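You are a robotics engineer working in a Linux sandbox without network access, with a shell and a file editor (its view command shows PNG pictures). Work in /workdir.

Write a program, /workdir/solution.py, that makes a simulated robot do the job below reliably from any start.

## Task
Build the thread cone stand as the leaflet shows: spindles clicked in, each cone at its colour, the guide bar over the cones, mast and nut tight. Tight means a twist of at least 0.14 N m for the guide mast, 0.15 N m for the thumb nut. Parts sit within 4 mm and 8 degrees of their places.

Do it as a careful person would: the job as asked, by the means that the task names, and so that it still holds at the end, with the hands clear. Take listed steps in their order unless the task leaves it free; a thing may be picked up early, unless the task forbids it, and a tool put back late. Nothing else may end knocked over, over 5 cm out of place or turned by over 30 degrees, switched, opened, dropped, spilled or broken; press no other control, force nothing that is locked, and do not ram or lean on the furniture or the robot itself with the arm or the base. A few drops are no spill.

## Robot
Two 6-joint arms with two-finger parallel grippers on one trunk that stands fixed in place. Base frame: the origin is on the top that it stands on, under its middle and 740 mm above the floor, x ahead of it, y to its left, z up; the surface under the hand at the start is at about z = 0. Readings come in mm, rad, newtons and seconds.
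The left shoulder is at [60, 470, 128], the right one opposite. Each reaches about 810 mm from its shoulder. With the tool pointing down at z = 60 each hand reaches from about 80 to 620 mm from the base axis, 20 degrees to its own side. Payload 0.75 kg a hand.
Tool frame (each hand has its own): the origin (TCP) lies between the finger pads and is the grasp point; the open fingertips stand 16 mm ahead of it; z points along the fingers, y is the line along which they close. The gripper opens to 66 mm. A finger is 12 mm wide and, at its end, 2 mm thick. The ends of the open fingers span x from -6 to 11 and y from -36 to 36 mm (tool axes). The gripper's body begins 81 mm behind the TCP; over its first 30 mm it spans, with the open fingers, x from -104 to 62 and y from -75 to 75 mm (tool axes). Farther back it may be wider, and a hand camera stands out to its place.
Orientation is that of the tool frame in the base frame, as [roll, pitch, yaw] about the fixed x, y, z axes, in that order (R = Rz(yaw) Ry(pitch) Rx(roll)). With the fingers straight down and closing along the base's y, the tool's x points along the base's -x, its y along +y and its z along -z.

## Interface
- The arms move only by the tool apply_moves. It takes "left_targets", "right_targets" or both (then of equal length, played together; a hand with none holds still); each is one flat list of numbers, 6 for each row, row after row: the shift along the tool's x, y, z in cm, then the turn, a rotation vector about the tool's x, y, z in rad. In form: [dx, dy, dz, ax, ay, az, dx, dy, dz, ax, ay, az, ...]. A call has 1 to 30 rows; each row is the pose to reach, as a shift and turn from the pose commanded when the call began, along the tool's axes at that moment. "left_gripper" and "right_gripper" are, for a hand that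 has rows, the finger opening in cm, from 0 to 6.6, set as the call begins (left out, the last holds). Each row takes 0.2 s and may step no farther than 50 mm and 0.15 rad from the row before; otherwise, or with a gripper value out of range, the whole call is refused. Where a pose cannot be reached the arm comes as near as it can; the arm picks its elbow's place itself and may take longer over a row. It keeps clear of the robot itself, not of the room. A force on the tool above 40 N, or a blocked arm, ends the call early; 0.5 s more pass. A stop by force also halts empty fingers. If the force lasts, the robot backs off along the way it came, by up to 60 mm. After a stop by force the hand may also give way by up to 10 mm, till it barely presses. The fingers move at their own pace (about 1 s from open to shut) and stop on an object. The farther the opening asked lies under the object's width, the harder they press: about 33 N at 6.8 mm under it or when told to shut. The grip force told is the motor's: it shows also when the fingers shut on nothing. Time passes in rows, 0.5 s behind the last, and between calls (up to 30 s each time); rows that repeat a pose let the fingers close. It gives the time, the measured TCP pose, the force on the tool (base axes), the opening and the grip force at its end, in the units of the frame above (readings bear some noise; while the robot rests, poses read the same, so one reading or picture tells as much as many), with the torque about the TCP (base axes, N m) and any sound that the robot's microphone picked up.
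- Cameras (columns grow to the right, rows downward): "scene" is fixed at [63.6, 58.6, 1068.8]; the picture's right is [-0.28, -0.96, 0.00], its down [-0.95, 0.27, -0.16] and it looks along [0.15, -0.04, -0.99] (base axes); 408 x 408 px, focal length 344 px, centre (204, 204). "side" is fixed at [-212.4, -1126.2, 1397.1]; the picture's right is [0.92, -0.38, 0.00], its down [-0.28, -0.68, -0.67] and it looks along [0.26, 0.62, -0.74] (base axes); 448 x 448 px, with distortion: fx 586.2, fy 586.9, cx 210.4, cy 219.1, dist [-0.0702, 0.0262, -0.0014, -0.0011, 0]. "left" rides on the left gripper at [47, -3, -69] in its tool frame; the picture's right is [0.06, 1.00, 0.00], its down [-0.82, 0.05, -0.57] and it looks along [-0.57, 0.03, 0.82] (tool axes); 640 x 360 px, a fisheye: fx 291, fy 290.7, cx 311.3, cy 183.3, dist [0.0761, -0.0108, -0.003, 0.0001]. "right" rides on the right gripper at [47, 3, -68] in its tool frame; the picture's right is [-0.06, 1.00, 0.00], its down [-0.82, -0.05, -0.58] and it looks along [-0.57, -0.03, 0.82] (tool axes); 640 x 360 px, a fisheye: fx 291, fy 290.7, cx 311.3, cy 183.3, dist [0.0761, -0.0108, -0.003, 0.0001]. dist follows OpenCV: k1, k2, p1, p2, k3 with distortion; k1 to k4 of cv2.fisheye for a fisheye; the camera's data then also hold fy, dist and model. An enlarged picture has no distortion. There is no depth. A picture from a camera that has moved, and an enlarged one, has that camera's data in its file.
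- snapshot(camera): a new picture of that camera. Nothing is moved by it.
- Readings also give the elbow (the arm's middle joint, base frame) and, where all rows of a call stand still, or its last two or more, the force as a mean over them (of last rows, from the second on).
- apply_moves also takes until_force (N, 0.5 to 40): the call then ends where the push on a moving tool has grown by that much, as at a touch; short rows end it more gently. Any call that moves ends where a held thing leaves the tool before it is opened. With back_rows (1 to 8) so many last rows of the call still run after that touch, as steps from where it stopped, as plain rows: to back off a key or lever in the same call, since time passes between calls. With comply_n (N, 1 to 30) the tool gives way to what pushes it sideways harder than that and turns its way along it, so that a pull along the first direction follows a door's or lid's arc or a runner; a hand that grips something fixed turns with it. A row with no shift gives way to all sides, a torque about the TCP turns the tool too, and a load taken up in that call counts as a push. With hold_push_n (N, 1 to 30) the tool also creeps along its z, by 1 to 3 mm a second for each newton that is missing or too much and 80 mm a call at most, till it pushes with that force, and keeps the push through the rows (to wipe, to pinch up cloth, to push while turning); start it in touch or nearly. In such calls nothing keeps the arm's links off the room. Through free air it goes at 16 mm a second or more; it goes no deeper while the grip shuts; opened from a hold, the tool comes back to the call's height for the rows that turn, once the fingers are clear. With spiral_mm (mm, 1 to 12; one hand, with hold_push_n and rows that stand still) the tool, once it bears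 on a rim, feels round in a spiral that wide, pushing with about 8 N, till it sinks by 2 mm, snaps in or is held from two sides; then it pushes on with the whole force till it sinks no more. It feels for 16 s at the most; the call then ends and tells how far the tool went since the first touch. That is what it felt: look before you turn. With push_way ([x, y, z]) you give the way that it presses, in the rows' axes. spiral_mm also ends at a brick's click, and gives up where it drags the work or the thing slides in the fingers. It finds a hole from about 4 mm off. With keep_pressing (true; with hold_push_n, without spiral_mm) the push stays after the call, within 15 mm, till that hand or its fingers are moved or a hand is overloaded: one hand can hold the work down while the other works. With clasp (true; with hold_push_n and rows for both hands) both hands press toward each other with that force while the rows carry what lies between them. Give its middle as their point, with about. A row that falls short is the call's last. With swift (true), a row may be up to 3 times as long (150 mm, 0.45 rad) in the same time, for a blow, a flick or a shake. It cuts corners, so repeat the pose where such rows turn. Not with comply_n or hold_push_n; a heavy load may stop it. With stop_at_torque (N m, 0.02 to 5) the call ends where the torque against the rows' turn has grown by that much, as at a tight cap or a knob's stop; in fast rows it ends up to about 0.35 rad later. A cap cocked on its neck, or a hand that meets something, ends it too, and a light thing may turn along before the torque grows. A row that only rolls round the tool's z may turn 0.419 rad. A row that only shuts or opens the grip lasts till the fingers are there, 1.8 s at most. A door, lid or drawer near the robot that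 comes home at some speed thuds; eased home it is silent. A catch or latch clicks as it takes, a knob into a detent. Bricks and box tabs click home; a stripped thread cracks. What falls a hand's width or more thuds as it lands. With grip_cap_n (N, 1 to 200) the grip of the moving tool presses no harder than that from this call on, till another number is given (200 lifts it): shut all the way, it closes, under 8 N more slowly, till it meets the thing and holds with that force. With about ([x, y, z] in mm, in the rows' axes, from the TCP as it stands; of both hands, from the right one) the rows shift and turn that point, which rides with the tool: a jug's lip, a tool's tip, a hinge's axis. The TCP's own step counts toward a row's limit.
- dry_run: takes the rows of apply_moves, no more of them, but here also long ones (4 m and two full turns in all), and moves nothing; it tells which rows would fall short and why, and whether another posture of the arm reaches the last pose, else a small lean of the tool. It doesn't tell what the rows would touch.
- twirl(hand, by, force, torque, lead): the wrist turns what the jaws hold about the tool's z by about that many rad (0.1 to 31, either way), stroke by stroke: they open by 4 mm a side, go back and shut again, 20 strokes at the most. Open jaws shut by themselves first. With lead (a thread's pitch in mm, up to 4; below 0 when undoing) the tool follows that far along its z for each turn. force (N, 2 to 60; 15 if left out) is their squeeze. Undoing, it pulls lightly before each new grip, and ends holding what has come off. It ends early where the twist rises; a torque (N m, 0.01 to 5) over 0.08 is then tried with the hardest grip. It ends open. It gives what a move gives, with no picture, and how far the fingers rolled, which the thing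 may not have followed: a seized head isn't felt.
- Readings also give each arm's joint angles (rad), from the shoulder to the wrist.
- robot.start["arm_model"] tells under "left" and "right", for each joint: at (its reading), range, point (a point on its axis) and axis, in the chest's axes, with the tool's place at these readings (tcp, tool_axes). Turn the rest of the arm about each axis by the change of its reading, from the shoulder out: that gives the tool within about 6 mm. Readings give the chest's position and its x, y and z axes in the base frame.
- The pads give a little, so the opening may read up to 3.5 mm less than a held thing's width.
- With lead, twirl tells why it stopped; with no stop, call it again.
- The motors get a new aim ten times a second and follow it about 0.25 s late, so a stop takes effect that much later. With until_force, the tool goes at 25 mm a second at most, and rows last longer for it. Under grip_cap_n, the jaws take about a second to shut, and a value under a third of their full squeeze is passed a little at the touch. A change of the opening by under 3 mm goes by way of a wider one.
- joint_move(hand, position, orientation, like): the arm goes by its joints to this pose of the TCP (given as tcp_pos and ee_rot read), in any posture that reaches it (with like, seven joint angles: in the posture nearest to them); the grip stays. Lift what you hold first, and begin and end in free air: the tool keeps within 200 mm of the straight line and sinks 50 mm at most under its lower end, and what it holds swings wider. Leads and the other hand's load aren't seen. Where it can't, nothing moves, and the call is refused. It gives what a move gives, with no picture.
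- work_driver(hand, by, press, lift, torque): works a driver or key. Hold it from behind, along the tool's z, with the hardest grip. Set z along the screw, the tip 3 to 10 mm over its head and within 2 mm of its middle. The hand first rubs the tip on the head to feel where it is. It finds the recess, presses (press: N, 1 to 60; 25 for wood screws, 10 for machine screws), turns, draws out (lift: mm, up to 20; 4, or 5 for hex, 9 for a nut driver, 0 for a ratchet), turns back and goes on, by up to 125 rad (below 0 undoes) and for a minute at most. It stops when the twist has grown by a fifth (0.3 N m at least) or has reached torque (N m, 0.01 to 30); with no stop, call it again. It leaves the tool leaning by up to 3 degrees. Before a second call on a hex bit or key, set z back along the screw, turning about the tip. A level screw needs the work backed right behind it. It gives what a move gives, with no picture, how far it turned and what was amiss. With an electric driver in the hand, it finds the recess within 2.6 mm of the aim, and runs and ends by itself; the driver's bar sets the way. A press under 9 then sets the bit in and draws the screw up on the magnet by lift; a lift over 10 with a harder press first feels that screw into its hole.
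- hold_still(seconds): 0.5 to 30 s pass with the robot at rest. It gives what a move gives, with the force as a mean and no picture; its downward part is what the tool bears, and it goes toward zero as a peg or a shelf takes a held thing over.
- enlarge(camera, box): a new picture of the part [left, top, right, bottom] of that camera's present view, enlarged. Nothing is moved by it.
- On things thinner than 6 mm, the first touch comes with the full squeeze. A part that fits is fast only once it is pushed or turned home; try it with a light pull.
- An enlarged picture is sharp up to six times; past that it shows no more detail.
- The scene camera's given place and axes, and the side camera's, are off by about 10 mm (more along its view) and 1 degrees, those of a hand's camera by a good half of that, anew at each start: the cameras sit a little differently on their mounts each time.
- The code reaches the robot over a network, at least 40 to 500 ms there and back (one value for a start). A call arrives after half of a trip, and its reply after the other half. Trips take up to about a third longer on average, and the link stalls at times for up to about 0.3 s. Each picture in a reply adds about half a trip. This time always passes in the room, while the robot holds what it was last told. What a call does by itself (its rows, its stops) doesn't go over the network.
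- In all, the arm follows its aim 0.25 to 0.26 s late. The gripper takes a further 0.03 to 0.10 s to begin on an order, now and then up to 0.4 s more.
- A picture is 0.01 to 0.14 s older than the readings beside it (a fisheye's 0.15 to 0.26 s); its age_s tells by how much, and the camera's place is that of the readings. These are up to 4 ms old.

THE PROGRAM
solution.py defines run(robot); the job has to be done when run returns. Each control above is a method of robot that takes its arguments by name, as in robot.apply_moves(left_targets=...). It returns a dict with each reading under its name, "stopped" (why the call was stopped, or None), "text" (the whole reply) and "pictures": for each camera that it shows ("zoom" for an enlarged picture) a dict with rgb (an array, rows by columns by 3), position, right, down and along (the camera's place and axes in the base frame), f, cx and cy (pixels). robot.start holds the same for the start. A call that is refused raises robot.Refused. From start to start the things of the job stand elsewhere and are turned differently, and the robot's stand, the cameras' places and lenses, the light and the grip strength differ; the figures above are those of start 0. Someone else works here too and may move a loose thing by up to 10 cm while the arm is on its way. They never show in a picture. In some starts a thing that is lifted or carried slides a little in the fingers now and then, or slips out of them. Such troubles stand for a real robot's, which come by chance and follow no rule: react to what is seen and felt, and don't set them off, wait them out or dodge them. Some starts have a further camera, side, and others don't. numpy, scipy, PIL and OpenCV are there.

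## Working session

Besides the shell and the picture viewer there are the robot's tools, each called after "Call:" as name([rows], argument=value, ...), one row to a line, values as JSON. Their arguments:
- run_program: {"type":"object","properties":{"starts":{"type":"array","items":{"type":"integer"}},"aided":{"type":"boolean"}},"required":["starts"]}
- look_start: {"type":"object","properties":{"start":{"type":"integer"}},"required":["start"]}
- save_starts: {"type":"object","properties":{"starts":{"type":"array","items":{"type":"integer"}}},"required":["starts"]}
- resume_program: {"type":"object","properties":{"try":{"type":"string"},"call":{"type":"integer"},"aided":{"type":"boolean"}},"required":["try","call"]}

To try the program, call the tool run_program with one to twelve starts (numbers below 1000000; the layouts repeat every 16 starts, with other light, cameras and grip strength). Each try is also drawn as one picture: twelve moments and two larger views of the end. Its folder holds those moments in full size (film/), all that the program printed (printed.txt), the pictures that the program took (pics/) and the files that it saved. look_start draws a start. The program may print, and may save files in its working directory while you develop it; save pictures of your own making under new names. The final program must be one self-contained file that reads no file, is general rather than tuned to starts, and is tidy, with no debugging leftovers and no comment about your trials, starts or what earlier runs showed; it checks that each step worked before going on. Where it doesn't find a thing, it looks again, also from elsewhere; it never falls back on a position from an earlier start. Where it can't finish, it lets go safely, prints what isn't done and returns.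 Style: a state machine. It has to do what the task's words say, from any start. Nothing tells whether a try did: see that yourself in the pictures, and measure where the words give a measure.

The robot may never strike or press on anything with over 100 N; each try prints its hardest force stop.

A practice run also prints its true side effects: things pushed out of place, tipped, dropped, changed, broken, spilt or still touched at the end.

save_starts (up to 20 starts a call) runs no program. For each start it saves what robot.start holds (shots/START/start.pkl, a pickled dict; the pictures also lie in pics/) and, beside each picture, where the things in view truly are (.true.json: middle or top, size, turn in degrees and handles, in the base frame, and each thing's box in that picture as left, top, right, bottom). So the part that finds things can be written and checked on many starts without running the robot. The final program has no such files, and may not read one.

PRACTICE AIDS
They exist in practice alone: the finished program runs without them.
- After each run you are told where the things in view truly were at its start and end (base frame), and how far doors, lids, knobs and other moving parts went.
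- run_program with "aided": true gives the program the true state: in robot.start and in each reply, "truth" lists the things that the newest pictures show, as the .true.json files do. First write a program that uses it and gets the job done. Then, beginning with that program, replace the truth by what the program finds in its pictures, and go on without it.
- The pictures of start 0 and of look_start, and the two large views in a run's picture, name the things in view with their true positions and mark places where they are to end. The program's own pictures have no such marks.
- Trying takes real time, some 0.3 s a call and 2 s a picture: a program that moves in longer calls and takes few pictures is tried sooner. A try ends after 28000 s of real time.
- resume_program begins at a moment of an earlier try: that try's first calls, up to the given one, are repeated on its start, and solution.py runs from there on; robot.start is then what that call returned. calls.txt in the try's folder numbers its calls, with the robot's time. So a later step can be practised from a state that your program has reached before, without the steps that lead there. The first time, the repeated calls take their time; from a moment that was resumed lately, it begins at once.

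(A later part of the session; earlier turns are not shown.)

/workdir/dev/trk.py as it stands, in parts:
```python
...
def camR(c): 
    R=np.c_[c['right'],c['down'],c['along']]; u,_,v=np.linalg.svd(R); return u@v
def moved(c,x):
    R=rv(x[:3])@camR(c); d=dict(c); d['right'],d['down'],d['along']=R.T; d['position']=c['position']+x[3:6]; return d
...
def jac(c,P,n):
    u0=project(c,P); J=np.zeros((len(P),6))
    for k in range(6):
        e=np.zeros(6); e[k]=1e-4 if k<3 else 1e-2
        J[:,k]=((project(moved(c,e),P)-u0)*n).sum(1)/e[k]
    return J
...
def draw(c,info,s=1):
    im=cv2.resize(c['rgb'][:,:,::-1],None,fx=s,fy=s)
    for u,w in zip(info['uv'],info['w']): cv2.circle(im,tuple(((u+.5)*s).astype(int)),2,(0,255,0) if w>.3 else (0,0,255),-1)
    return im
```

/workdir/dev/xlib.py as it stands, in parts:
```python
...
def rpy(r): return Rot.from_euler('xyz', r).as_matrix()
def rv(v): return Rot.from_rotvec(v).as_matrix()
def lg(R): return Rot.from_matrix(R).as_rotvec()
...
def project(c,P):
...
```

View /workdir/tmp/a.png

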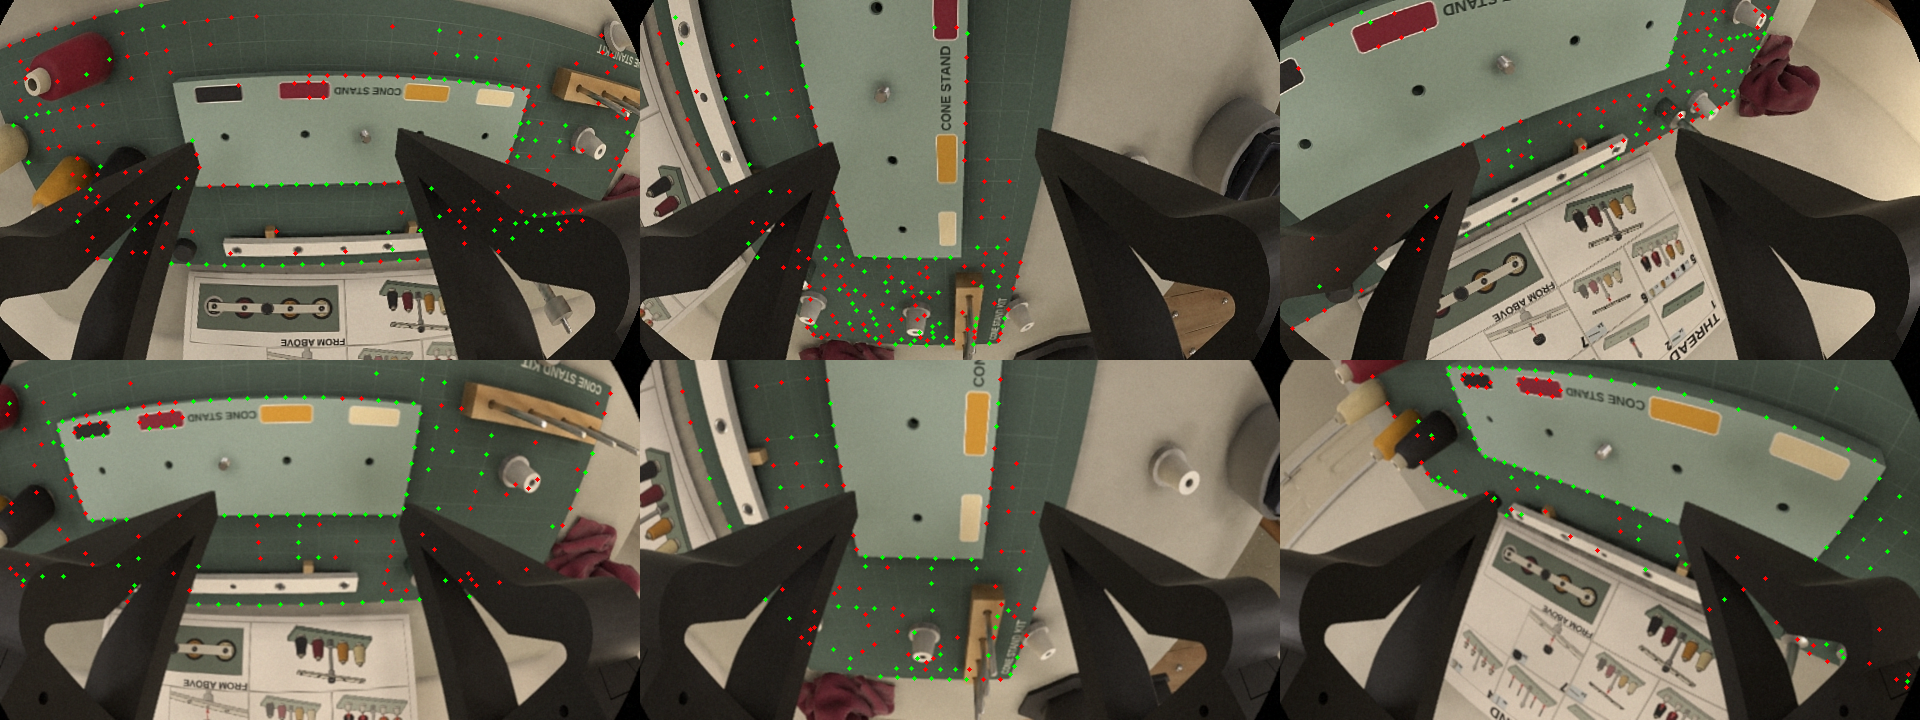

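```bash
cd /workdir/dev; cat > v7.py <<'E'
from trk import *
ims=[]
for st in (8,4,10):
    L=pickle.load(open(f'/workdir/runs/006_start{st}/log.pkl','rb'))['log']
    for e in L:
        if e['tag']=='2z' and (e['cam']=='left')==(st!=4): ims.append(e['pic']['rgb'][:,:,::-1]); print({k:v for k,v in e['pic'].items() if k in('f','cx','cy')})
    c=L[0]['pic']; print(st,c['f'],c['cx'],c['cy'],c['fy'],c['dist'].tolist())
cv2.imwrite('/workdir/tmp/a.png',np.hstack(ims))
for i in range(16):
    s=pickle.load(open(f'/workdir/shots/{i}/start.pkl','rb')); c=s['pictures']['scene']; r=s['pictures']['right']; R=rpy(s['right_ee_rot'])
    print(i,c['position'],c['f'],c.get('model'),list(s['pictures']),r['f'],r['cx'],r['cy'],R.T@(r['position']-s['right_tcp_pos']),R.T@r['along'])
E
python3 v7.py
```

```text
{'f': 657.7, 'cx': 323.6, 'cy': 544.9}
8 291.0 311.3 183.3 290.7 [0.0761, -0.0108, -0.003, 0.0001]
{'f': 657.7, 'cx': 323.6, 'cy': 544.9}
4 291.0 311.3 183.3 290.7 [0.0761, -0.0108, -0.003, 0.0001]
{'f': 657.7, 'cx': 323.6, 'cy': 544.9}
10 291.0 311.3 183.3 290.7 [0.0761, -0.0108, -0.003, 0.0001]
0 [  63.6   58.6 1068.8] 343.8 None ['scene', 'right', 'left', 'side'] 291.0 311.3 183.3 [ 46.47   2.88 -68.23] [-0.57 -0.03  0.82]
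1 [  52.2  -89.2 1048.7] 353.1 None ['scene', 'right', 'left', 'side'] 291.0 311.3 183.3 [ 46.24   3.03 -68.12] [-0.57 -0.03  0.82]
2 [-131.3  280.8 1365.5] 519.2 None ['scene', 'right', 'left', 'side'] 291.0 311.3 183.3 [ 47.17   2.18 -68.11] [-0.57 -0.03  0.82]
3 [  44.1  -98.7 1053.7] 361.5 None ['scene', 'right', 'left', 'side'] 291.0 311.3 183.3 [ 46.68   3.6  -68.22] [-0.57 -0.03  0.82]
4 [-100.8   68.2 1088.4] 367.2 None ['scene', 'right', 'left', 'side'] 291.0 311.3 183.3 [ 46.79   3.34 -68.43] [-0.57 -0.03  0.82]
5 [-134.5  -42.9 1444.7] 514.2 None ['scene', 'right', 'left', 'side'] 291.0 311.3 183.3 [ 47.67   2.75 -67.91] [-0.57 -0.04  0.82]
6 [  31.2 -375.8 1049.4] 392.7 None ['scene', 'right', 'left', 'side'] 291.0 311.3 183.3 [ 46.97   3.55 -68.23] [-0.57 -0.03  0.82]
7 [  32.    -1.9 1084.7] 411.8 None ['scene', 'right', 'left', 'side'] 291.0 311.3 183.3 [ 46.47   2.91 -68.35] [-0.57 -0.03  0.82]
8 [-112.6  -23.9 1073.9] 321.6 None ['scene', 'right', 'left', 'side'] 291.0 311.3 183.3 [ 47.67   2.59 -68.56] [-0.58 -0.04  0.82]
9 [  89.8 -217.1 1040.1] 358.8 None ['scene', 'right', 'left', 'side'] 291.0 311.3 183.3 [ 47.42   2.32 -68.41] [-0.57 -0.03  0.82]
10 [ -49.5  185.6 1040.7] 326.0 None ['scene', 'right', 'left', 'side'] 291.0 311.3 183.3 [ 47.24   2.56 -68.23] [-0.57 -0.03  0.82]
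11 [-239.2  150.9 1399.2] 526.6 None ['scene', 'right', 'left', 'side'] 291.0 311.3 183.3 [ 46.48   3.17 -68.32] [-0.58 -0.03  0.82]
12 [-114.8 -115.3 1174. ] 342.7 None ['scene', 'right', 'left', 'side'] 291.0 311.3 183.3 [ 47.42   2.77 -68.27] [-0.57 -0.03  0.82]
13 [ 211.    38.8 1085.5] 354.0 None ['scene', 'right', 'left', 'side'] 291.0 311.3 183.3 [ 47.62   2.93 -68.57] [-0.57 -0.03  0.82]
14 [  74.2 -282.8 1003.5] 413.6 None ['scene', 'right', 'left', 'side'] 291.0 311.3 183.3 [ 47.28   2.51 -68.51] [-0.57 -0.03  0.82]
15 [ -69.7 -427.1 1347.3] 522.4 None ['scene', 'right', 'left', 'side'] 291.0 311.3 183.3 [ 46.98   2.39 -68.31] [-0.57 -0.04  0.82]
```

View /workdir/tmp/a.png

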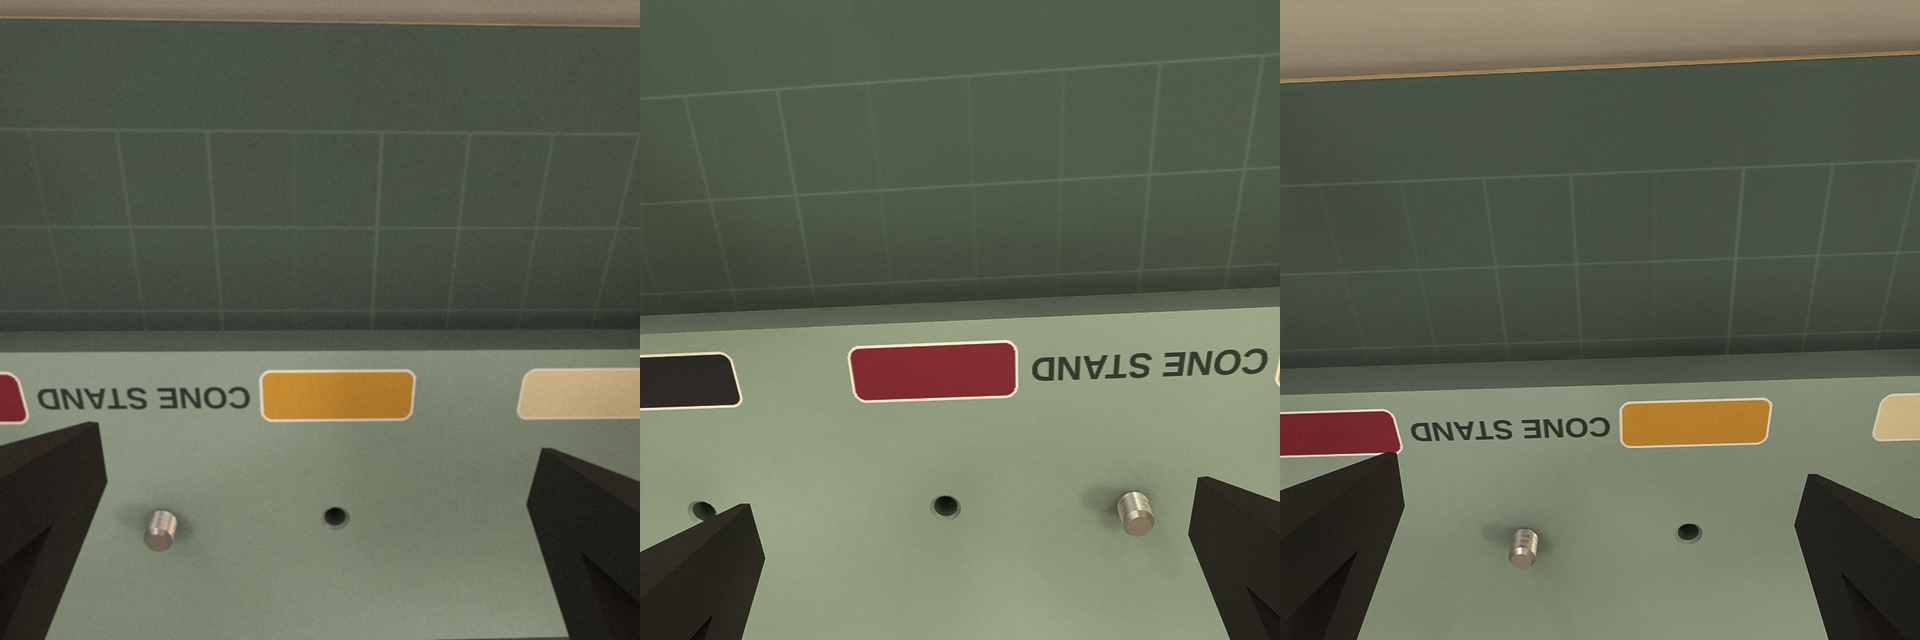

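```bash
cd /workdir/dev; cat > trk2.py <<'E'
from trk import *
HOLES=(118,50,-50,-118); LAB=((215,190,140),(205,140,40),(125,35,45),(42,38,35))
def plate_tpl(s=2,m=20):
    k=4*s; im=np.zeros(((100+2*m)*k,(310+2*m)*k,3),np.float32); im[:]=(68,84,68)
    def box(x0,x1,y0,y1,c): im[int((x0+50+m)*k):int((x1+50+m)*k),int((y0+155+m)*k):int((y1+155+m)*k)]=c
    box(-50,50,-155,155,(135,152,128))
    for y,c in zip(HOLES,LAB):
        box(-45,-31,y-20,y+20,(215,205,185)); box(-44.3,-31.7,y-19.3,y+19.3,c)
        cv2.circle(im,(int((y+155+m)*k),(50+m)*k),int(3.3*k),(35,42,35),-1)
    return np.log(cv2.GaussianBlur(cv2.resize(im,None,fx=.25,fy=.25,interpolation=cv2.INTER_AREA),(0,0),.6*s)+20)
def rect(c,B,z,x0,x1,y0,y1,s):
    xx,yy=np.meshgrid(np.arange(x0,x1,1/s)+.5/s+B[0],np.arange(y0,y1,1/s)+.5/s+B[1],indexing='ij')
    uv=project(c,np.c_[xx.ravel(),yy.ravel(),np.full(xx.size,z)]).reshape(xx.shape+(2,)).astype(np.float32)
    return np.log(cv2.remap(c['rgb'],uv[...,0],uv[...,1],cv2.INTER_LINEAR).astype(np.float32)+20)
FE=[(0,y,9,9) for y in HOLES]+[(-38,y+e,11,12) for y in HOLES for e in(-16,16)]+[(x,y,12,12) for x in(-50,50) for y in(-155,155)]
T1=plate_tpl(1);T2=plate_tpl(2)
def points(c,B,W,s,h):
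    T=T1 if s==1 else T2; im=rect(c,B,h,-70-W,70+W,-175-W,175+W,s); out=[]
    for k,(x,y,a,b) in enumerate(FE):
        t=T[(x-a+70)*s:(x+a+70)*s,(y-b+175)*s:(y+b+175)*s]; r=cv2.matchTemplate(im[(x-a+70)*s:(x+a+70+2*W)*s,(y-b+175)*s:(y+b+175+2*W)*s],t,cv2.TM_CCOEFF_NORMED)
        i,j=np.unravel_index(r.argmax(),r.shape)
        if r[i,j]<.8 or i in(0,len(r)-1) or j in(0,len(r)-1): continue
        di=.5*(r[i-1,j]-r[i+1,j])/(r[i-1,j]-2*r[i,j]+r[i+1,j]); dj=.5*(r[i,j-1]-r[i,j+1])/(r[i,j-1]-2*r[i,j]+r[i,j+1])
        out.append((k,x+B[0],y+B[1],h,*project(c,np.array([x+B[0]+(i+di)/s-W,y+B[1]+(j+dj)/s-W,h]))[0]))
    return np.array(out).reshape(-1,6)
def coarse(c0,B,h):
    c=c0; x=np.zeros(6)
    for W,s,f in((30,1,3),(10,2,1),(4,2,.5)):
        p=points(c,B,W,s,h)
        if len(p)<3: return None,p
        x=least_squares(lambda x:np.r_[(project(moved(c0,x),p[:,1:4])-p[:,4:]).ravel()/f,x[:3]/.1,x[3:]/10],x,loss='cauchy',x_scale=[.01]*3+[1]*3).x; c=moved(c0,x)
    return c,p
E
cat > v8.py <<'E'
from trk2 import *
import trk
out={}
for st,B in ((8,(320,-40)),(4,(320,60)),(10,(270,-90))):
    L=pickle.load(open(f'/workdir/runs/006_start{st}/log.pkl','rb'))['log']
    for e in L:
        c,p=coarse(e['pic'],B,25.); h=e['cam']
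        if c is None: print(st,h,e['tag'],'none'); continue
        r=np.linalg.norm(project(c,p[:,1:4])-p[:,4:],axis=1)
        dR=camR(c)@camR(e['pic']).T
        if st==8: print(st,h,e['tag'],len(p),'%.2f %.2f'%(np.median(r),r.max()),'rot w',np.degrees(lg(dR)),'pos',c['position']-e['pic']['position'])
        out[st,h,e['tag']]=(e,c,p,B)
pickle.dump(out,open('/workdir/tmp/res.pkl','wb'))
E
time python3 v8.py
```

```text
8 right 0 16 0.19 0.61 rot w [1.42 0.82 3.68] pos [-1.25  4.05 -0.43]
8 right 1 14 0.25 1.83 rot w [ 1.38 -0.04  3.35] pos [-4.35  4.84 -1.47]
8 right 2 11 0.21 0.84 rot w [ 1.3  -0.17  3.1 ] pos [-3.39  4.75 -2.12]
8 right 2z 3 0.05 0.05 rot w [ 0.97 -1.61  2.97] pos [-7.21  5.4  -4.4 ]
8 right 3 7 0.26 0.93 rot w [1.49 1.44 3.35] pos [-0.93  3.12 -0.63]
8 right 4 9 0.14 0.72 rot w [1.04 0.75 3.32] pos [-4.12  2.25 -1.87]
8 right 4z 6 0.33 5.89 rot w [ 0.34 -0.63  3.25] pos [-8.15  3.98 -1.16]
8 right 5 11 0.14 0.90 rot w [0.69 0.93 3.6 ] pos [-3.88  3.73 -0.01]
8 right 6 9 0.29 0.57 rot w [1.59 0.69 3.24] pos [ 1.18  2.94 -0.  ]
8 right 7 8 0.19 2.28 rot w [ 1.33 -0.53  3.37] pos [-2.02  1.3  -0.24]
8 right 8 7 0.16 0.21 rot w [ 1.64 -0.28  3.48] pos [-3.18  0.39  0.58]
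8 right 9 11 0.14 0.69 rot w [ 1.31 -2.01  2.42] pos [-3.01  5.76  0.69]
8 right 10 7 0.50 3.84 rot w [-0.27 -2.81  1.74] pos [-2.26  5.97  1.17]
8 right 11 7 0.28 0.94 rot w [-0.76  1.77  2.91] pos [ 0.95  3.98 -0.28]
8 right 12 7 0.16 0.33 rot w [-0.01 -1.84  2.57] pos [-6.17  3.75 -0.98]
8 right 13 4 0.18 0.56 rot w [ 0.41 -1.54  2.54] pos [-0.71  2.22 -0.19]
8 right 14 13 0.16 0.64 rot w [ 1.36 -0.24  3.23] pos [-4.85  4.8  -2.08]
8 right 15 16 0.26 3.18 rot w [ 1.32 -0.66  3.64] pos [-8.07  4.22 -1.94]
8 left 0 16 0.33 0.55 rot w [ 2.82  0.51 -1.65] pos [0.35 6.52 3.01]
8 left 1 16 0.39 0.60 rot w [ 3.01  0.2  -2.2 ] pos [1.33 4.49 4.58]
8 left 2 11 0.50 0.74 rot w [ 3.04 -1.16 -2.44] pos [-1.55  5.24  2.68]
8 left 2z 5 1.52 4.65 rot w [ 1.21 -0.95 -1.76] pos [-1.43  9.14  4.29]
8 left 3 7 0.32 0.72 rot w [ 2.68  0.41 -2.  ] pos [1.42 1.47 3.34]
8 left 4 8 0.21 0.40 rot w [ 1.96  0.21 -2.34] pos [2.57 0.35 3.82]
8 left 4z 8 0.27 2.08 rot w [ 2.02  0.12 -2.36] pos [ 2.56 -0.11  3.45]
8 left 5 8 0.17 0.68 rot w [ 1.96  0.22 -1.66] pos [2.14 1.9  3.5 ]
8 left 6 7 0.19 0.36 rot w [ 3.04  0.9  -2.21] pos [7.08 6.52 7.3 ]
8 left 7 11 0.44 0.74 rot w [ 3.34 -0.53 -2.35] pos [6.57 4.98 8.29]
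8 left 8 12 0.37 0.68 rot w [ 3.35 -0.93 -2.  ] pos [4.49 4.3  8.29]
8 left 9 15 0.37 0.77 rot w [ 3.02 -0.96 -3.08] pos [-1.48  5.75  0.73]
8 left 10 14 0.41 0.94 rot w [ 3.83 -2.09 -2.04] pos [-1.62  5.33 -3.48]
8 left 11 8 0.26 3.18 rot w [ 3.6   0.01 -0.98] pos [2.84 4.83 4.48]
8 left 12 7 0.35 2.86 rot w [ 2.94 -0.16 -1.85] pos [1.48 3.64 1.71]
8 left 13 7 0.29 0.56 rot w [ 3.93 -2.46 -1.45] pos [-1.33  8.65  2.53]
8 left 14 13 0.28 0.51 rot w [ 2.97 -1.2  -2.1 ] pos [-2.91  4.94  2.66]
8 left 15 16 0.37 0.59 rot w [ 2.96  0.23 -1.89] pos [1.05 4.6  4.09]
4 right 5 none
4 right 12 none
10 right 12 none
real	0m19.983s
user	0m34.678s
sys	0m2.501s
```

```bash
cd /workdir/dev; cat > v9.py <<'E'
from trk2 import *
import trk
from scipy.sparse import lil_matrix
out=pickle.load(open('/workdir/tmp/res.pkl','rb'))
V=[(k,)+v for k,v in out.items() if 'z' not in k[2] and len(v[2])>=7]
cams=sorted({k[:2] for k,*_ in V}); nf=len(FE)
def intr(c,t):
    d=dict(c); d['f']=c['f']*(1+t[0]); d['fy']=c['fy']*(1+t[0]); d['cx']=c['cx']+t[1]; d['cy']=c['cy']+t[2]; d['dist']=c['dist']+[t[3],0,0,0]; return d
def solve_pose(c,P,uv):
    x=np.zeros(6); w=np.ones(2*len(P))
    for it in range(3):
        cc=moved(c,x); r=(project(cc,P)-uv).ravel(); w=1/(1+(r/.6)**2)
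        J=np.stack([(project(moved(cc,np.eye(6)[k]*1e-4),P)-project(cc,P)).ravel()/1e-4 for k in range(6)],1)
        x=x-np.linalg.solve((J*w[:,None]).T@J,(J*w[:,None]).T@r)
    return moved(c,x)
for ck in cams:
    VV=[v for v in V if v[0][:2]==ck]
    def f(t):
        R=[]
        for k,e,c,p,B in VV:
            cc=solve_pose(intr(c,t),p[:,1:4],p[:,4:]); R.append((project(cc,p[:,1:4])-p[:,4:]).ravel())
        return np.concatenate(R)
    r=least_squares(f,np.zeros(4),loss='cauchy',f_scale=.4,x_scale=[.01,1,1,.01],diff_step=None,max_nfev=8)
    print(ck,r.x*[100,1,1,100],np.median(abs(f(np.zeros(4)))),np.median(abs(r.fun)),np.sqrt(np.diag(np.linalg.inv(r.jac.T@r.jac)))*.2*[100,1,1,100])
E
time python3 v9.py
```

```text
(4, 'left') [ 0.65 -1.29  0.08 -0.09] 0.13919085787858165 0.13717972502211495 [0.27 0.62 0.44 0.14]
(4, 'right') [ 0.6   0.08  0.03 -0.11] 0.13766617586046692 0.130687657752091 [0.21 0.68 0.35 0.14]
(8, 'left') [ 0.66 -1.27  0.48  0.17] 0.17387304380954305 0.16103871916764945 [0.27 0.54 0.5  0.13]
(8, 'right') [-0.07 -0.95 -0.85  0.03] 0.12951128367535603 0.12270818115711535 [0.33 0.45 0.42 0.18]
(10, 'left') [ 0.97 -2.5   0.14 -0.25] 0.17124699936137233 0.15908822358700547 [0.2  0.96 0.37 0.12]
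(10, 'right') [ 0.78 -1.49 -0.02 -0.22] 0.13207958437848788 0.1264988635583677 [0.39 0.75 0.46 0.21]
real	0m7.927s
user	0m7.946s
sys	0m0.160s
```

```bash
cd /workdir/dev; cat > trk3.py <<'E'
from trk2 import *
def model(B,h=25.,x0=-120.,x1=180.,gx=0,gy=0):
    S=[]
    def line(a,b,ch,grp,step):
        a,b=np.array(a,float),np.array(b,float); n=max(1,int(round(np.linalg.norm(b-a)/step)))
        for i in range(n): S.append((a+(b-a)*(i+.1)/n,a+(b-a)*(i+.9)/n,ch,grp))
    C=[(50,-155,h),(50,155,h),(-50,155,h),(-50,-155,h)]
    for i in range(4): line(C[i],C[(i+1)%4],1,i,14)
    C=[(x0,-400,9),(x0,400,9),(x1,400,9),(x1,-400,9)]
    for i in range(4): line(C[i],C[(i+1)%4],0,4+i,20)
    for x in range(-100,161,20): line((x+gx,-380,9),(x+gx,380,9),1,8,20)
    for y in range(-380,381,20): line((-100,y+gy,9),(160,y+gy,9),1,9,20)
    for k,(y,ch) in enumerate(zip(HOLES,(0,2,1,1))):
        m=0 if k==0 else .7
        for j,(a,b) in enumerate((((-31-m,y+17,h),(-31-m,y-17,h)),((-45+m,y-17,h),(-45+m,y+17,h)),((-42,y+20-m,h),(-34,y+20-m,h)),((-34,y-20+m,h),(-42,y-20+m,h)))):
            if k==0: a,b=b,a
            line(a,b,ch,10+4*k+j,12)
    A=np.array([s[0] for s in S]);Bb=np.array([s[1] for s in S]); o=np.array([B[0],B[1],0])
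    return A+o,Bb+o,np.array([s[2] for s in S]),np.array([s[3] for s in S])
def sample(im,uv):
    uv=np.asarray(uv,np.float32); sh=uv.shape[:-1]; uv=uv.reshape(len(uv),-1,2)
    return cv2.remap(im,uv[...,0],uv[...,1],cv2.INTER_LINEAR).reshape(sh+im.shape[2:])
def edges(c,M,W,B):
    A,Bb,ch,grp=M; im=c['rgb'].astype(np.float32); H,Wd=im.shape[:2]
    t=np.linspace(0,1,11)[None,:,None]; P=A[:,None]*(1-t)+Bb[:,None]*t
    uv=project(c,P.reshape(-1,3)).reshape(len(A),11,2); mid=P[:,5]; v=mid-c['position']
    ok=(uv[...,0].min(1)>W+3)&(uv[...,0].max(1)<Wd-W-4)&(uv[...,1].min(1)>W+3)&(uv[...,1].max(1)<H-W-4)&(v@c['along']>0.3*np.linalg.norm(v,axis=1))&(-v[:,2]>.3*np.linalg.norm(v,axis=1))
    grid=(grp==8)|(grp==9); q=mid-v*((mid[:,2]-25)/v[:,2])[:,None]
    for w in (q,mid): ok&=~(grid&(np.abs(w[:,0]-B[0])<58)&(np.abs(w[:,1]-B[1])<163))
    d=uv[:,-1]-uv[:,0]; ln=np.linalg.norm(d,axis=1); ok&=ln>np.where(grid,10,4)
    i=np.nonzero(ok)[0]; uv=uv[i]; d=d[i]/ln[i,None]; n=np.c_[d[:,1],-d[:,0]]; grid=grid[i]
    off=np.arange(-W-4,W+4.01,.5)
    S=sample(im,uv[:,:,None,:]+n[:,None,None,:]*off[None,None,:,None]); pr=S.mean(1); ar=np.arange(len(i))
    g=pr[ar,:,ch[i]]
    R=np.where(grid[:,None],-gaussian_filter1d(g,2.,axis=1,order=2,truncate=6)*4,gaussian_filter1d(g,1.6,axis=1,order=1)*2)
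    j=R[:,8:-8].argmax(1)+8; y0,y1,y2=R[ar,j-1],R[ar,j],R[ar,j+1]
    d=off[j]+.25*(y0-y2)/np.minimum(y0-2*y1+y2,-1e-9)
    lo,hi=np.log(pr[ar,j-6]+2),np.log(pr[ar,j+6]+2)
    xx,yy=np.meshgrid(np.linspace(-25,42,8),np.linspace(-145,145,24)); pc=sample(im,project(c,np.c_[xx.ravel()+B[0],yy.ravel()+B[1],np.full(xx.size,25)])[None])[0]
    pc=np.log(np.median(pc[pc[:,1]>.7*np.percentile(pc[:,1],97)],0)+2)
    def green(l,a,b): l=l-pc; return (l[:,1]-l[:,0]>-.05)&(l[:,1]>a)&(l[:,1]<b)
    even=np.maximum(S[ar,:,j-6,1].std(1)/pr[ar,j-6,1],S[ar,:,j+6,1].std(1)/pr[ar,j+6,1])<.1
    G=grp[i]; ok=(y1>y0)&(y1>=y2)
    ok&=np.select([G<4,G<8,grid,G<14],[green(hi,-.4,.3)&green(lo,-1.2,-.2)&even,green(lo,-1.1,-.3)&(hi[:,0]-lo[:,0]>.3)&even,green(lo,-1.1,-.3)&green(hi,-1.1,-.3)&even&(abs(lo-hi)[:,1]<.04)&(y1>.6),green(lo,-.4,.3)&(y1>6)],green(hi,-.4,.3)&(y1>10))
    return i[ok],mid[i[ok]],(uv[:,5]+n*d[:,None])[ok],n[ok]
def refine(c,M,B,sched=((4,1),(2.5,.5),(2,.4))):
    c0=c
    for W,s in sched:
        i,P,uv,n=edges(c,M,W,B); d=((uv-project(c,P))*n).sum(1); J=jac(c,P,n); x=np.zeros(6); w=np.ones(len(d))
        for it in range(12):
            Hm=(J*w[:,None]).T@J/s**2+np.diag([1/.05**2]*3+[1/10**2]*3); x=np.linalg.solve(Hm,(J*w[:,None]).T@d/s**2)
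            r=d-J@x; w=1/(1+(r/s/2)**2)**2
        c=moved(c,x)
    return c,dict(i=i,P=P,uv=uv,n=n,r=r,w=w,cov=np.linalg.inv(Hm),J=J)
E
cat > v10.py <<'E'
from trk3 import *
out=pickle.load(open('/workdir/tmp/res.pkl','rb'))
import sys
h=float(sys.argv[1]); rows=[];rhs=[];res={};ims=[];allr=[]
for k,(e,c,p,B) in out.items():
    if 'z' in k[2]: continue
    M=model(B,h); c,I=refine(c,M,B,((6,2),(4,1),(3,.7),(3,.5))); res[k]=(e,c,I,B)
    if k[0]==8 and k[2] in('1','4','10'): ims.append(draw(c,I))
    G=M[3][I['i']]; P=I['P']; T=(M[1]-M[0])[I['i']]; T/=np.linalg.norm(T,axis=1)[:,None]; N=np.c_[-T[:,1],T[:,0],0*T[:,0]]
    dn=((project(c,P+N*.01)-project(c,P))*I['n']).sum(1)/.01; dz=((project(c,P+[0,0,.01])-project(c,P))*I['n']).sum(1)/.01
    A=np.zeros((len(G),30)); A[np.arange(len(G)),G]=dn; A[:,26]=dz*((G<4)|(G>9))
    u=I['uv']-[c['cx'],c['cy']]; A[:,27]=(u*I['n']).sum(1)/100; A[:,28:30]=I['n']
    w=np.sqrt(I['w']); J=I['J']*w[:,None]; Q=np.eye(len(G))-J@np.linalg.pinv(J)
    rows.append(Q@(A*w[:,None])); rhs.append(Q@(I['r']*w)); allr.append(np.c_[G,I['r']])
A=np.vstack(rows); b=np.concatenate(rhs); reg=np.ones(30)*.01; reg[[8,9]]=100
x=np.linalg.solve(A.T@A+np.diag(reg),A.T@b); print('plate',x[:4],'mat',x[4:8],'\nlab',x[10:26].reshape(4,4),'dh',x[26],'intr',x[27:],np.std(b),np.std(b-A@x))
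allr=np.vstack(allr); print([(g,int((allr[:,0]==g).sum()),round(float(np.median(abs(allr[allr[:,0]==g,1]))),2)) for g in range(12)])
pickle.dump(res,open('/workdir/tmp/res2.pkl','wb'))
cv2.imwrite('/workdir/tmp/a.png',np.vstack([np.hstack(ims[:3]),np.hstack(ims[3:6])]))
E
time python3 v10.py 25
```

```text
plate [ 2.29 -0.08 -2.21  0.08] mat [-0.7  -1.02 -0.04 -1.04] 
lab [[ 2.04 -2.39 -0.14 -0.17]
 [-2.46  2.01 -0.32 -0.35]
 [-2.34  2.09  0.02 -0.24]
 [-2.3   1.99 -0.13 -0.48]] dh 0.10974675086254498 intr [ 0.03 -0.28 -0.76] 0.3140678414330733 0.2530661535480974
[(0, 1238, 0.3), (1, 366, 0.22), (2, 1270, 0.14), (3, 366, 0.17), (4, 336, 0.83), (5, 164, 0.34), (6, 1377, 0.25), (7, 188, 0.55), (8, 2440, 1.18), (9, 6280, 0.39), (10, 163, 0.21), (11, 157, 0.35)]
real	0m6.543s
user	0m9.058s
sys	0m0.328s
```

View /workdir/tmp/a.png

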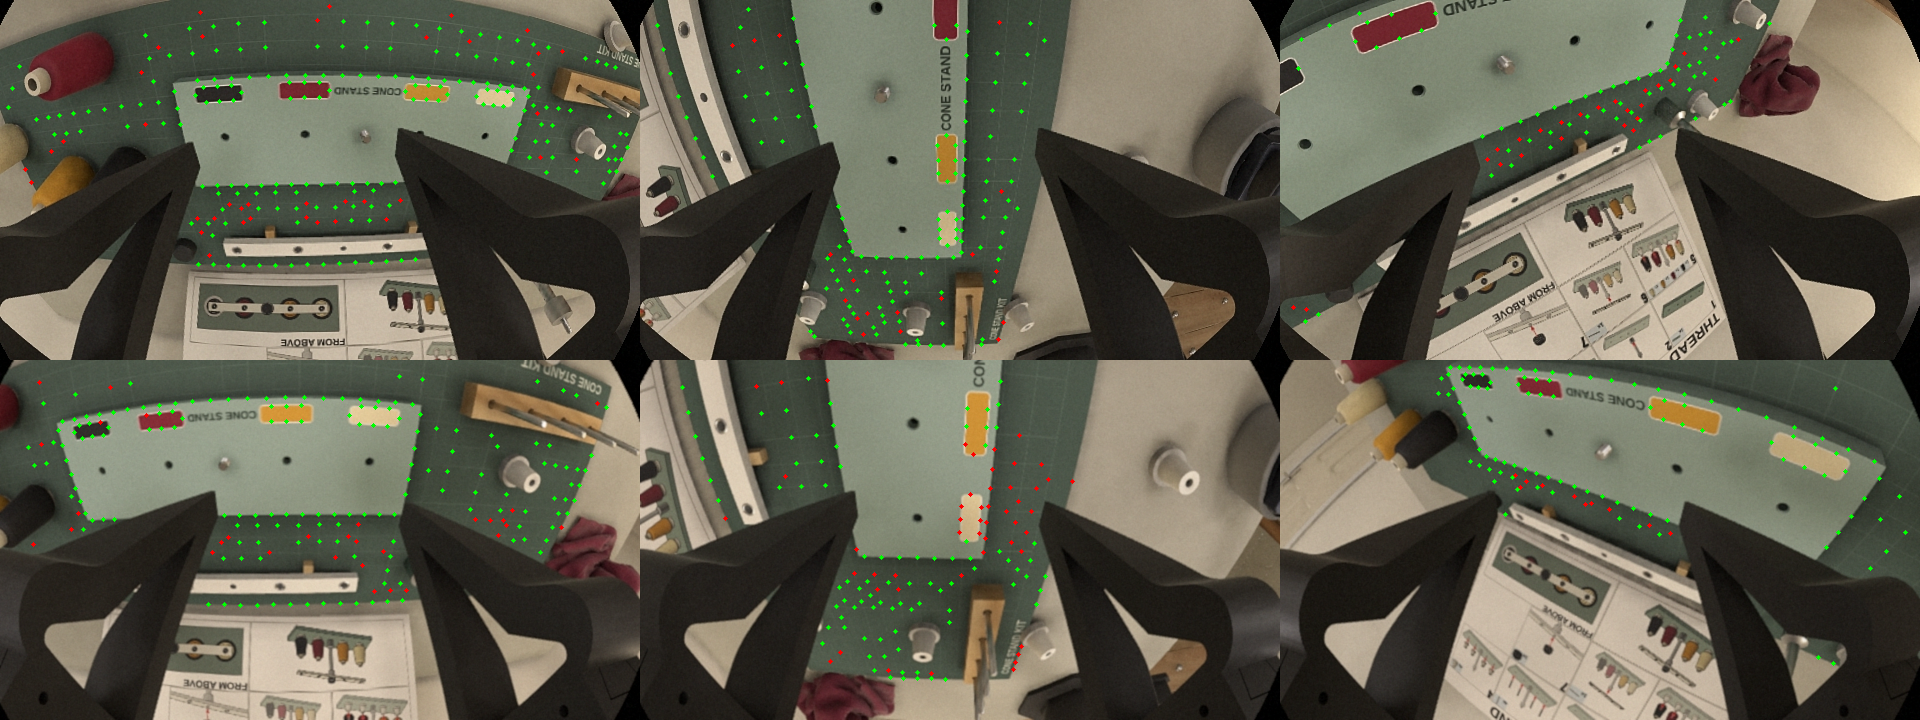

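```bash
cd /workdir/dev; cat > v11.py <<'E'
from trk3 import *
out=pickle.load(open('/workdir/tmp/res.pkl','rb'))
h=25.; gx=2.5; x0=-118.; x1=182.; sx=0; cur={k:v[1] for k,v in out.items()}
for rep in range(4):
  rows=[];rhs=[];res={};allr=[]
  for k,(e,c,p,B) in out.items():
    if 'z' in k[2]: continue
    M=model(B,h,x0,x1,gx)
    for a in M[:2]: a[M[3]==8,0]+=sx*(a[M[3]==8,0]-B[0]-30)/100
    c,I=refine(cur[k],M,B,((6,2),(4,1),(3,.7),(3,.5))); res[k]=(e,c,I,B); cur[k]=c
    G=M[3][I['i']]; P=I['P']; T=(M[1]-M[0])[I['i']]; T/=np.linalg.norm(T,axis=1)[:,None]; N=np.c_[-T[:,1],T[:,0],0*T[:,0]]
    dn=((project(c,P+N*.01)-project(c,P))*I['n']).sum(1)/.01; dz=((project(c,P+[0,0,.01])-project(c,P))*I['n']).sum(1)/.01
    A=np.zeros((len(G),32)); A[np.arange(len(G)),G]=dn; A[:,26]=dz*((G<4)|(G>9))
    u=I['uv']-[c['cx'],c['cy']]; A[:,27]=(u*I['n']).sum(1)/100; A[:,28:30]=I['n']
    A[:,30]=(G==8)*dn*(P[:,0]-B[0]-30)/100; A[:,31]=(G==9)*dn*(P[:,1]-B[1])/100
    w=np.sqrt(I['w']); J=I['J']*w[:,None]; Q=np.eye(len(G))-J@np.linalg.pinv(J)
    rows.append(Q@(A*w[:,None])); rhs.append(Q@(I['r']*w)); allr.append(np.c_[G,I['r'],I['r']/dn,P[:,0]-B[0],P[:,1]-B[1]])
  A=np.vstack(rows); b=np.concatenate(rhs); reg=np.ones(32)*.01; reg[:4]=1e4
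  x=np.linalg.solve(A.T@A+np.diag(reg),A.T@b); print('mat',x[4:8],'grid',x[8:10],x[30:],'dh',x[26],'intr',x[27:30],np.std(b),np.std(b-A@x))
  h+=x[26]; gx-=x[8]; x0-=x[4]; x1+=x[6]; sx-=x[30]; print('h,gx,sx,x0,x1',h,gx,sx,x0,x1)
print('lab',x[10:26].reshape(4,4))
allr=np.vstack(allr); print([(g,int((allr[:,0]==g).sum()),round(float(np.median(abs(allr[allr[:,0]==g,1]))),2)) for g in range(12)])
a=allr[allr[:,0]==8]; print([(round(float(x),1),round(float(np.median(a[abs(a[:,3]-x)<.1,2])),2)) for x in np.unique(a[:,3].round(1))])
pickle.dump(res,open('/workdir/tmp/res2.pkl','wb'))
E
time python3 v11.py
```

```text
mat [-3.29 -1.74  1.29 -1.43] grid [-1.97 -0.11] [ 0.16 -0.12] dh 0.001584931870014933 intr [ 0.04 -0.37 -0.18] 0.3098183819047838 0.1989883391796674
h,gx,sx,x0,x1 25.001584931870013 4.467659873270517 -0.16202314330163753 -114.70691216209396 183.28851639848773
mat [-0.38 -1.84  0.16 -1.51] grid [-0.22 -0.1 ] [ 0.05 -0.14] dh -0.00981732850532977 intr [ 0.02 -0.43 -0.03] 0.22698487326686703 0.2077511630025258
h,gx,sx,x0,x1 24.991767603364682 4.684091598832558 -0.21015468585474278 -114.32736150096046 183.45266234629037
mat [-0.04 -1.8   0.07 -1.46] grid [-0.04 -0.1 ] [-0.01 -0.12] dh 0.013978499548166094 intr [ 0.02 -0.45 -0.04] 0.22611841451143952 0.20799352423579645
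h,gx,sx,x0,x1 25.00574610291285 4.719573392959575 -0.20336518823287278 -114.28438007620404 183.52047365639217
mat [-0.01 -1.78  0.02 -1.46] grid [-0.01 -0.1 ] [-0.   -0.12] dh 0.004208505614080221 intr [ 0.02 -0.46 -0.04] 0.2265891184059853 0.20804631517791677
h,gx,sx,x0,x1 25.00995460852693 4.727139650086216 -0.20002035417312278 -114.27907889493068 183.53944513988796
lab [[-0.17 -0.19 -0.01 -0.36]
 [-0.26 -0.24 -0.43 -0.25]
 [-0.14 -0.13 -0.05 -0.18]
 [-0.15 -0.15 -0.17 -0.5 ]]
[(0, 1411, 0.08), (1, 378, 0.15), (2, 1363, 0.08), (3, 375, 0.06), (4, 714, 0.08), (5, 174, 0.38), (6, 1385, 0.07), (7, 191, 0.3), (8, 4557, 0.09), (9, 6346, 0.32), (10, 181, 0.24), (11, 171, 0.28)]
[(-95.0, 0.04), (-75.1, 0.02), (-55.1, -0.01), (-35.1, -0.04), (-15.2, -0.03), (4.8, 0.0), (24.7, -0.01), (44.7, -0.43), (64.6, 0.01), (84.6, -0.01), (104.6, -0.02), (124.5, -0.07), (144.5, -0.01), (164.4, 0.04)]
real	0m22.415s
user	0m40.999s
sys	0m0.367s
```

```bash
cd /workdir/dev; sed -i 's/^def model(B,h=25.,x0=-120.,x1=180.,gx=0,gy=0):/def model(B,h=25.,x0=-114.3,x1=183.5,gx=0,gy=0):/; s/for x in range(-100,161,20): line((x+gx,-380,9),(x+gx,380,9),1,8,20)/for x in np.arange(-95,166,19.96): line((x,-380,9),(x,380,9),1,8,20)/; s/for y in range(-380,381,20): line((-100,y+gy,9),(160,y+gy,9),1,9,20)/for y in np.arange(-19,20)*19.975-.1: line((-95,y,9),(165,y,9),1,9,20)/; s/C=\[(x0,-400,9),(x0,400,9),(x1,400,9),(x1,-400,9)\]/C=[(x0,-398.5,9),(x0,398.2,9),(x1,398.2,9),(x1,-398.5,9)]/; s/m=0 if k==0 else .7/m=.2 if k==0 else .9/' trk3.py
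cat > kin.py <<'E'
from xlib import *
IDX=[0,1,3,4,5,6]
class Kin:
    def __init__(s,m):
        s.q0=np.array(m['at'])[IDX]; s.pt=np.array(m['point'])[IDX]+[0,0,128]; a=np.array(m['axis'])[IDX]; s.ax=a/np.linalg.norm(a,axis=1)[:,None]
        s.p0=np.array(m['tcp'])+[0,0,128]; u,_,v=np.linalg.svd(np.array(m['tool_axes']).T); s.R0=u@v
    def fk(s,q):
        R=np.eye(3); t=np.zeros(3); A=[];P=[]
        for k in range(6):
            A.append(R@s.ax[k]); P.append(R@s.pt[k]+t); Q=rv(s.ax[k]*(q[k]-s.q0[k])); t=R@(s.pt[k]-Q@s.pt[k])+t; R=R@Q
        return R@s.p0+t,R@s.R0,np.array(A),np.array(P)
    def jac(s,q):
        p,R,A,P=s.fk(q); return np.r_[np.cross(A,p-P).T,A.T]
E
cat > v12.py <<'E'
from trk3 import *
from kin import *
res=pickle.load(open('/workdir/tmp/res2.pkl','rb')); D={}
for k,(e,c,I,B) in res.items():
    c,I=refine(c,model(B),B); D.setdefault(k[:2],[]).append((e,c,I))
pickle.dump(D,open('/workdir/tmp/res3.pkl','wb'))
for (st,h),V in D.items():
    K=Kin(pickle.load(open(f'/workdir/runs/006_start{st}/log.pkl','rb'))['start']['arm_model'][h])
    print(st,h)
    for e,c,I in V:
        q=np.array(e['read'][h+'_joint angles'])[IDX]; p,R,A,P=K.fk(q); pr=np.array(e['read'][h+'_tcp_pos']); Rr=rpy(e['read'][h+'_ee_rot'])
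        dR=camR(c)@camR(e['pic']).T; w=lg(dR); dp=c['position']+dR@(pr-e['pic']['position'])-pr
        if st==8: print('  ',e['tag'],'fk',p-pr,'q',q,'w',np.degrees(w),'dp',dp,'sd',np.round(np.degrees(np.sqrt(np.diag(I['cov'])[:3])).max(),2))
E
time python3 v12.py
```

```text
8 right
   0 fk [-0.33  0.07  0.19] q [1.03 0.29 1.11 0.   1.74 1.03] w [1.44 0.9  3.7 ] dp [-1.84  8.82 -1.71] sd 0.05
   1 fk [ 0.19 -0.26 -0.31] q [1.06 0.23 1.44 0.   1.47 1.06] w [1.41 0.86 3.33] dp [-1.86  9.41 -1.55] sd 0.04
   2 fk [-0.06  0.23  0.32] q [ 1.08  0.37  1.46 -0.    1.31  1.08] w [1.39 0.87 3.12] dp [-1.61  8.77 -2.12] sd 0.04
   3 fk [-0.14  0.15 -0.33] q [1.02 0.39 1.28 0.   1.47 0.24] w [1.44 0.95 3.31] dp [-5.64  7.25 -1.75] sd 0.04
   4 fk [-0.36 -0.03 -0.08] q [ 1.07  0.43  1.29 -0.    1.42 -0.5 ] w [1.34 1.02 3.32] dp [-7.24  3.08 -1.89] sd 0.04
   5 fk [ 0.27 -0.3  -0.2 ] q [ 1.03  0.36  1.18  0.    1.62 -0.55] w [1.43 0.99 3.61] dp [-7.73  2.83 -2.19] sd 0.06
   6 fk [0.44 0.03 0.41] q [1.05 0.28 1.45 0.   1.4  1.84] w [1.38 0.75 3.3 ] dp [ 2.31  7.11 -2.  ] sd 0.04
   7 fk [-0.02  0.35 -0.12] q [ 1.08  0.34  1.43 -0.    1.36  2.65] w [1.2  0.79 3.29] dp [ 3.86  2.68 -2.37] sd 0.05
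   8 fk [ 0.39  0.18 -0.04] q [1.09 0.33 1.23 0.   1.6  2.66] w [1.3  0.93 3.57] dp [ 3.67  2.83 -2.52] sd 0.06
   9 fk [ 0.14 -0.15 -0.24] q [0.99 0.12 1.74 0.3  0.92 0.85] w [ 1.43 -1.    2.5 ] dp [0.35 9.   2.81] sd 0.03
   10 fk [-0.08 -0.09 -0.39] q [1.04 0.06 2.   0.02 0.38 1.02] w [ 0.17 -1.61  1.92] dp [0.92 7.07 3.51] sd 0.08
   11 fk [ 0.09  0.16 -0.07] q [ 1.25  0.16  1.72 -0.55  1.15  1.45] w [-0.75  1.15  2.88] dp [-1.73  7.39 -3.66] sd 0.05
   12 fk [ 0.35 -0.28 -0.2 ] q [ 1.05  0.06  1.85 -0.19  0.73  0.38] w [ 0.04 -0.48  2.62] dp [-4.1   7.21 -0.7 ] sd 0.04
   13 fk [ 0.31 -0.06 -0.75] q [ 1.14  0.09  1.81 -0.25  0.75  2.06] w [-0.03 -0.56  2.68] dp [3.19 6.28 1.43] sd 0.04
   14 fk [-0.05 -0.18 -0.47] q [1.06 0.25 1.5  0.   1.4  1.06] w [1.42 0.86 3.22] dp [-2.05  9.19 -2.  ] sd 0.04
   15 fk [ 0.15 -0.04  0.53] q [1.07 0.42 1.02 0.   1.71 1.07] w [1.43 0.9  3.68] dp [-1.91  8.56 -1.89] sd 0.05
8 left
   0 fk [0.43 0.19 0.1 ] q [ 1.1   0.83  0.2  -0.    2.13  1.1 ] w [ 2.83  0.2  -1.62] dp [-1.26  8.45  2.17] sd 0.06
   1 fk [-0.09 -0.24 -0.35] q [1.1  0.56 0.91 0.   1.67 1.11] w [ 2.98  0.01 -2.18] dp [0.83 6.33 4.05] sd 0.05
   2 fk [0.08 0.3  0.11] q [ 1.17  0.58  1.1  -0.    1.45  1.17] w [ 2.99 -0.26 -2.45] dp [1.39 6.7  3.95] sd 0.04
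   3 fk [0.53 0.32 0.3 ] q [1.15 0.75 0.69 0.   1.71 1.94] w [ 2.82 -0.03 -2.1 ] dp [1.2 3.5 3.5] sd 0.05
   4 fk [-0.28  0.3   0.32] q [ 1.1   0.57  1.06 -0.    1.51  2.68] w [ 2.67  0.11 -2.31] dp [3.95 1.68 3.57] sd 0.05
   5 fk [ 0.02  0.22 -0.15] q [1.13 0.8  0.4  0.   1.93 2.7 ] w [ 2.61  0.13 -1.7 ] dp [2.85 2.61 2.95] sd 0.06
   6 fk [-0.09  0.19  0.33] q [1.1  0.67 0.82 0.   1.65 0.3 ] w [ 2.98 -0.27 -2.21] dp [2.24 8.97 3.76] sd 0.05
   7 fk [-0.2  -0.01 -0.76] q [ 1.12  0.58  1.04 -0.    1.51 -0.46] w [ 2.9  -0.41 -2.35] dp [5.59 9.4  3.82] sd 0.04
   8 fk [ 0.41 -0.18 -0.2 ] q [ 1.15  0.55  0.86 -0.    1.73 -0.43] w [ 2.82 -0.44 -2.05] dp [5.84 9.63 3.78] sd 0.05
   9 fk [-0.04 -0.23  0.12] q [1.01 0.31 1.47 0.27 1.   0.91] w [ 2.82 -0.65 -3.08] dp [-1.02  6.89 -0.79] sd 0.04
   10 fk [-0.03  0.    0.31] q [ 1.18  0.16  1.86 -0.21  0.43  1.33] w [ 3.58 -1.47 -2.11] dp [-0.02  5.97 -3.57] sd 0.06
   11 fk [ 0.36  0.39 -0.62] q [ 1.36  0.55  1.12 -0.53  1.38  1.43] w [ 3.62 -1.01 -0.88] dp [0.33 5.46 2.93] sd 0.05
   12 fk [-0.1  -0.41  0.2 ] q [ 1.15  0.26  1.58 -0.24  0.83  2.06] w [ 3.5  -0.94 -2.  ] dp [0.8  3.94 0.14] sd 0.04
   13 fk [0.31 0.01 0.32] q [ 1.17  0.31  1.5  -0.25  0.85  0.49] w [ 3.61 -1.34 -1.72] dp [ 2.17  9.34 -0.73] sd 0.04
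   14 fk [ 0.01 -0.32  0.16] q [1.16 0.75 0.68 0.01 1.71 1.17] w [ 2.94 -0.22 -2.12] dp [0.85 6.77 3.69] sd 0.04
   15 fk [ 0.61  0.04 -0.22] q [1.1  0.68 0.56 0.   1.9  1.1 ] w [ 2.94  0.09 -1.85] dp [0.46 6.6  3.37] sd 0.05
4 right
4 left
10 right
10 left
real	0m5.208s
user	0m5.214s
sys	0m0.467s
```

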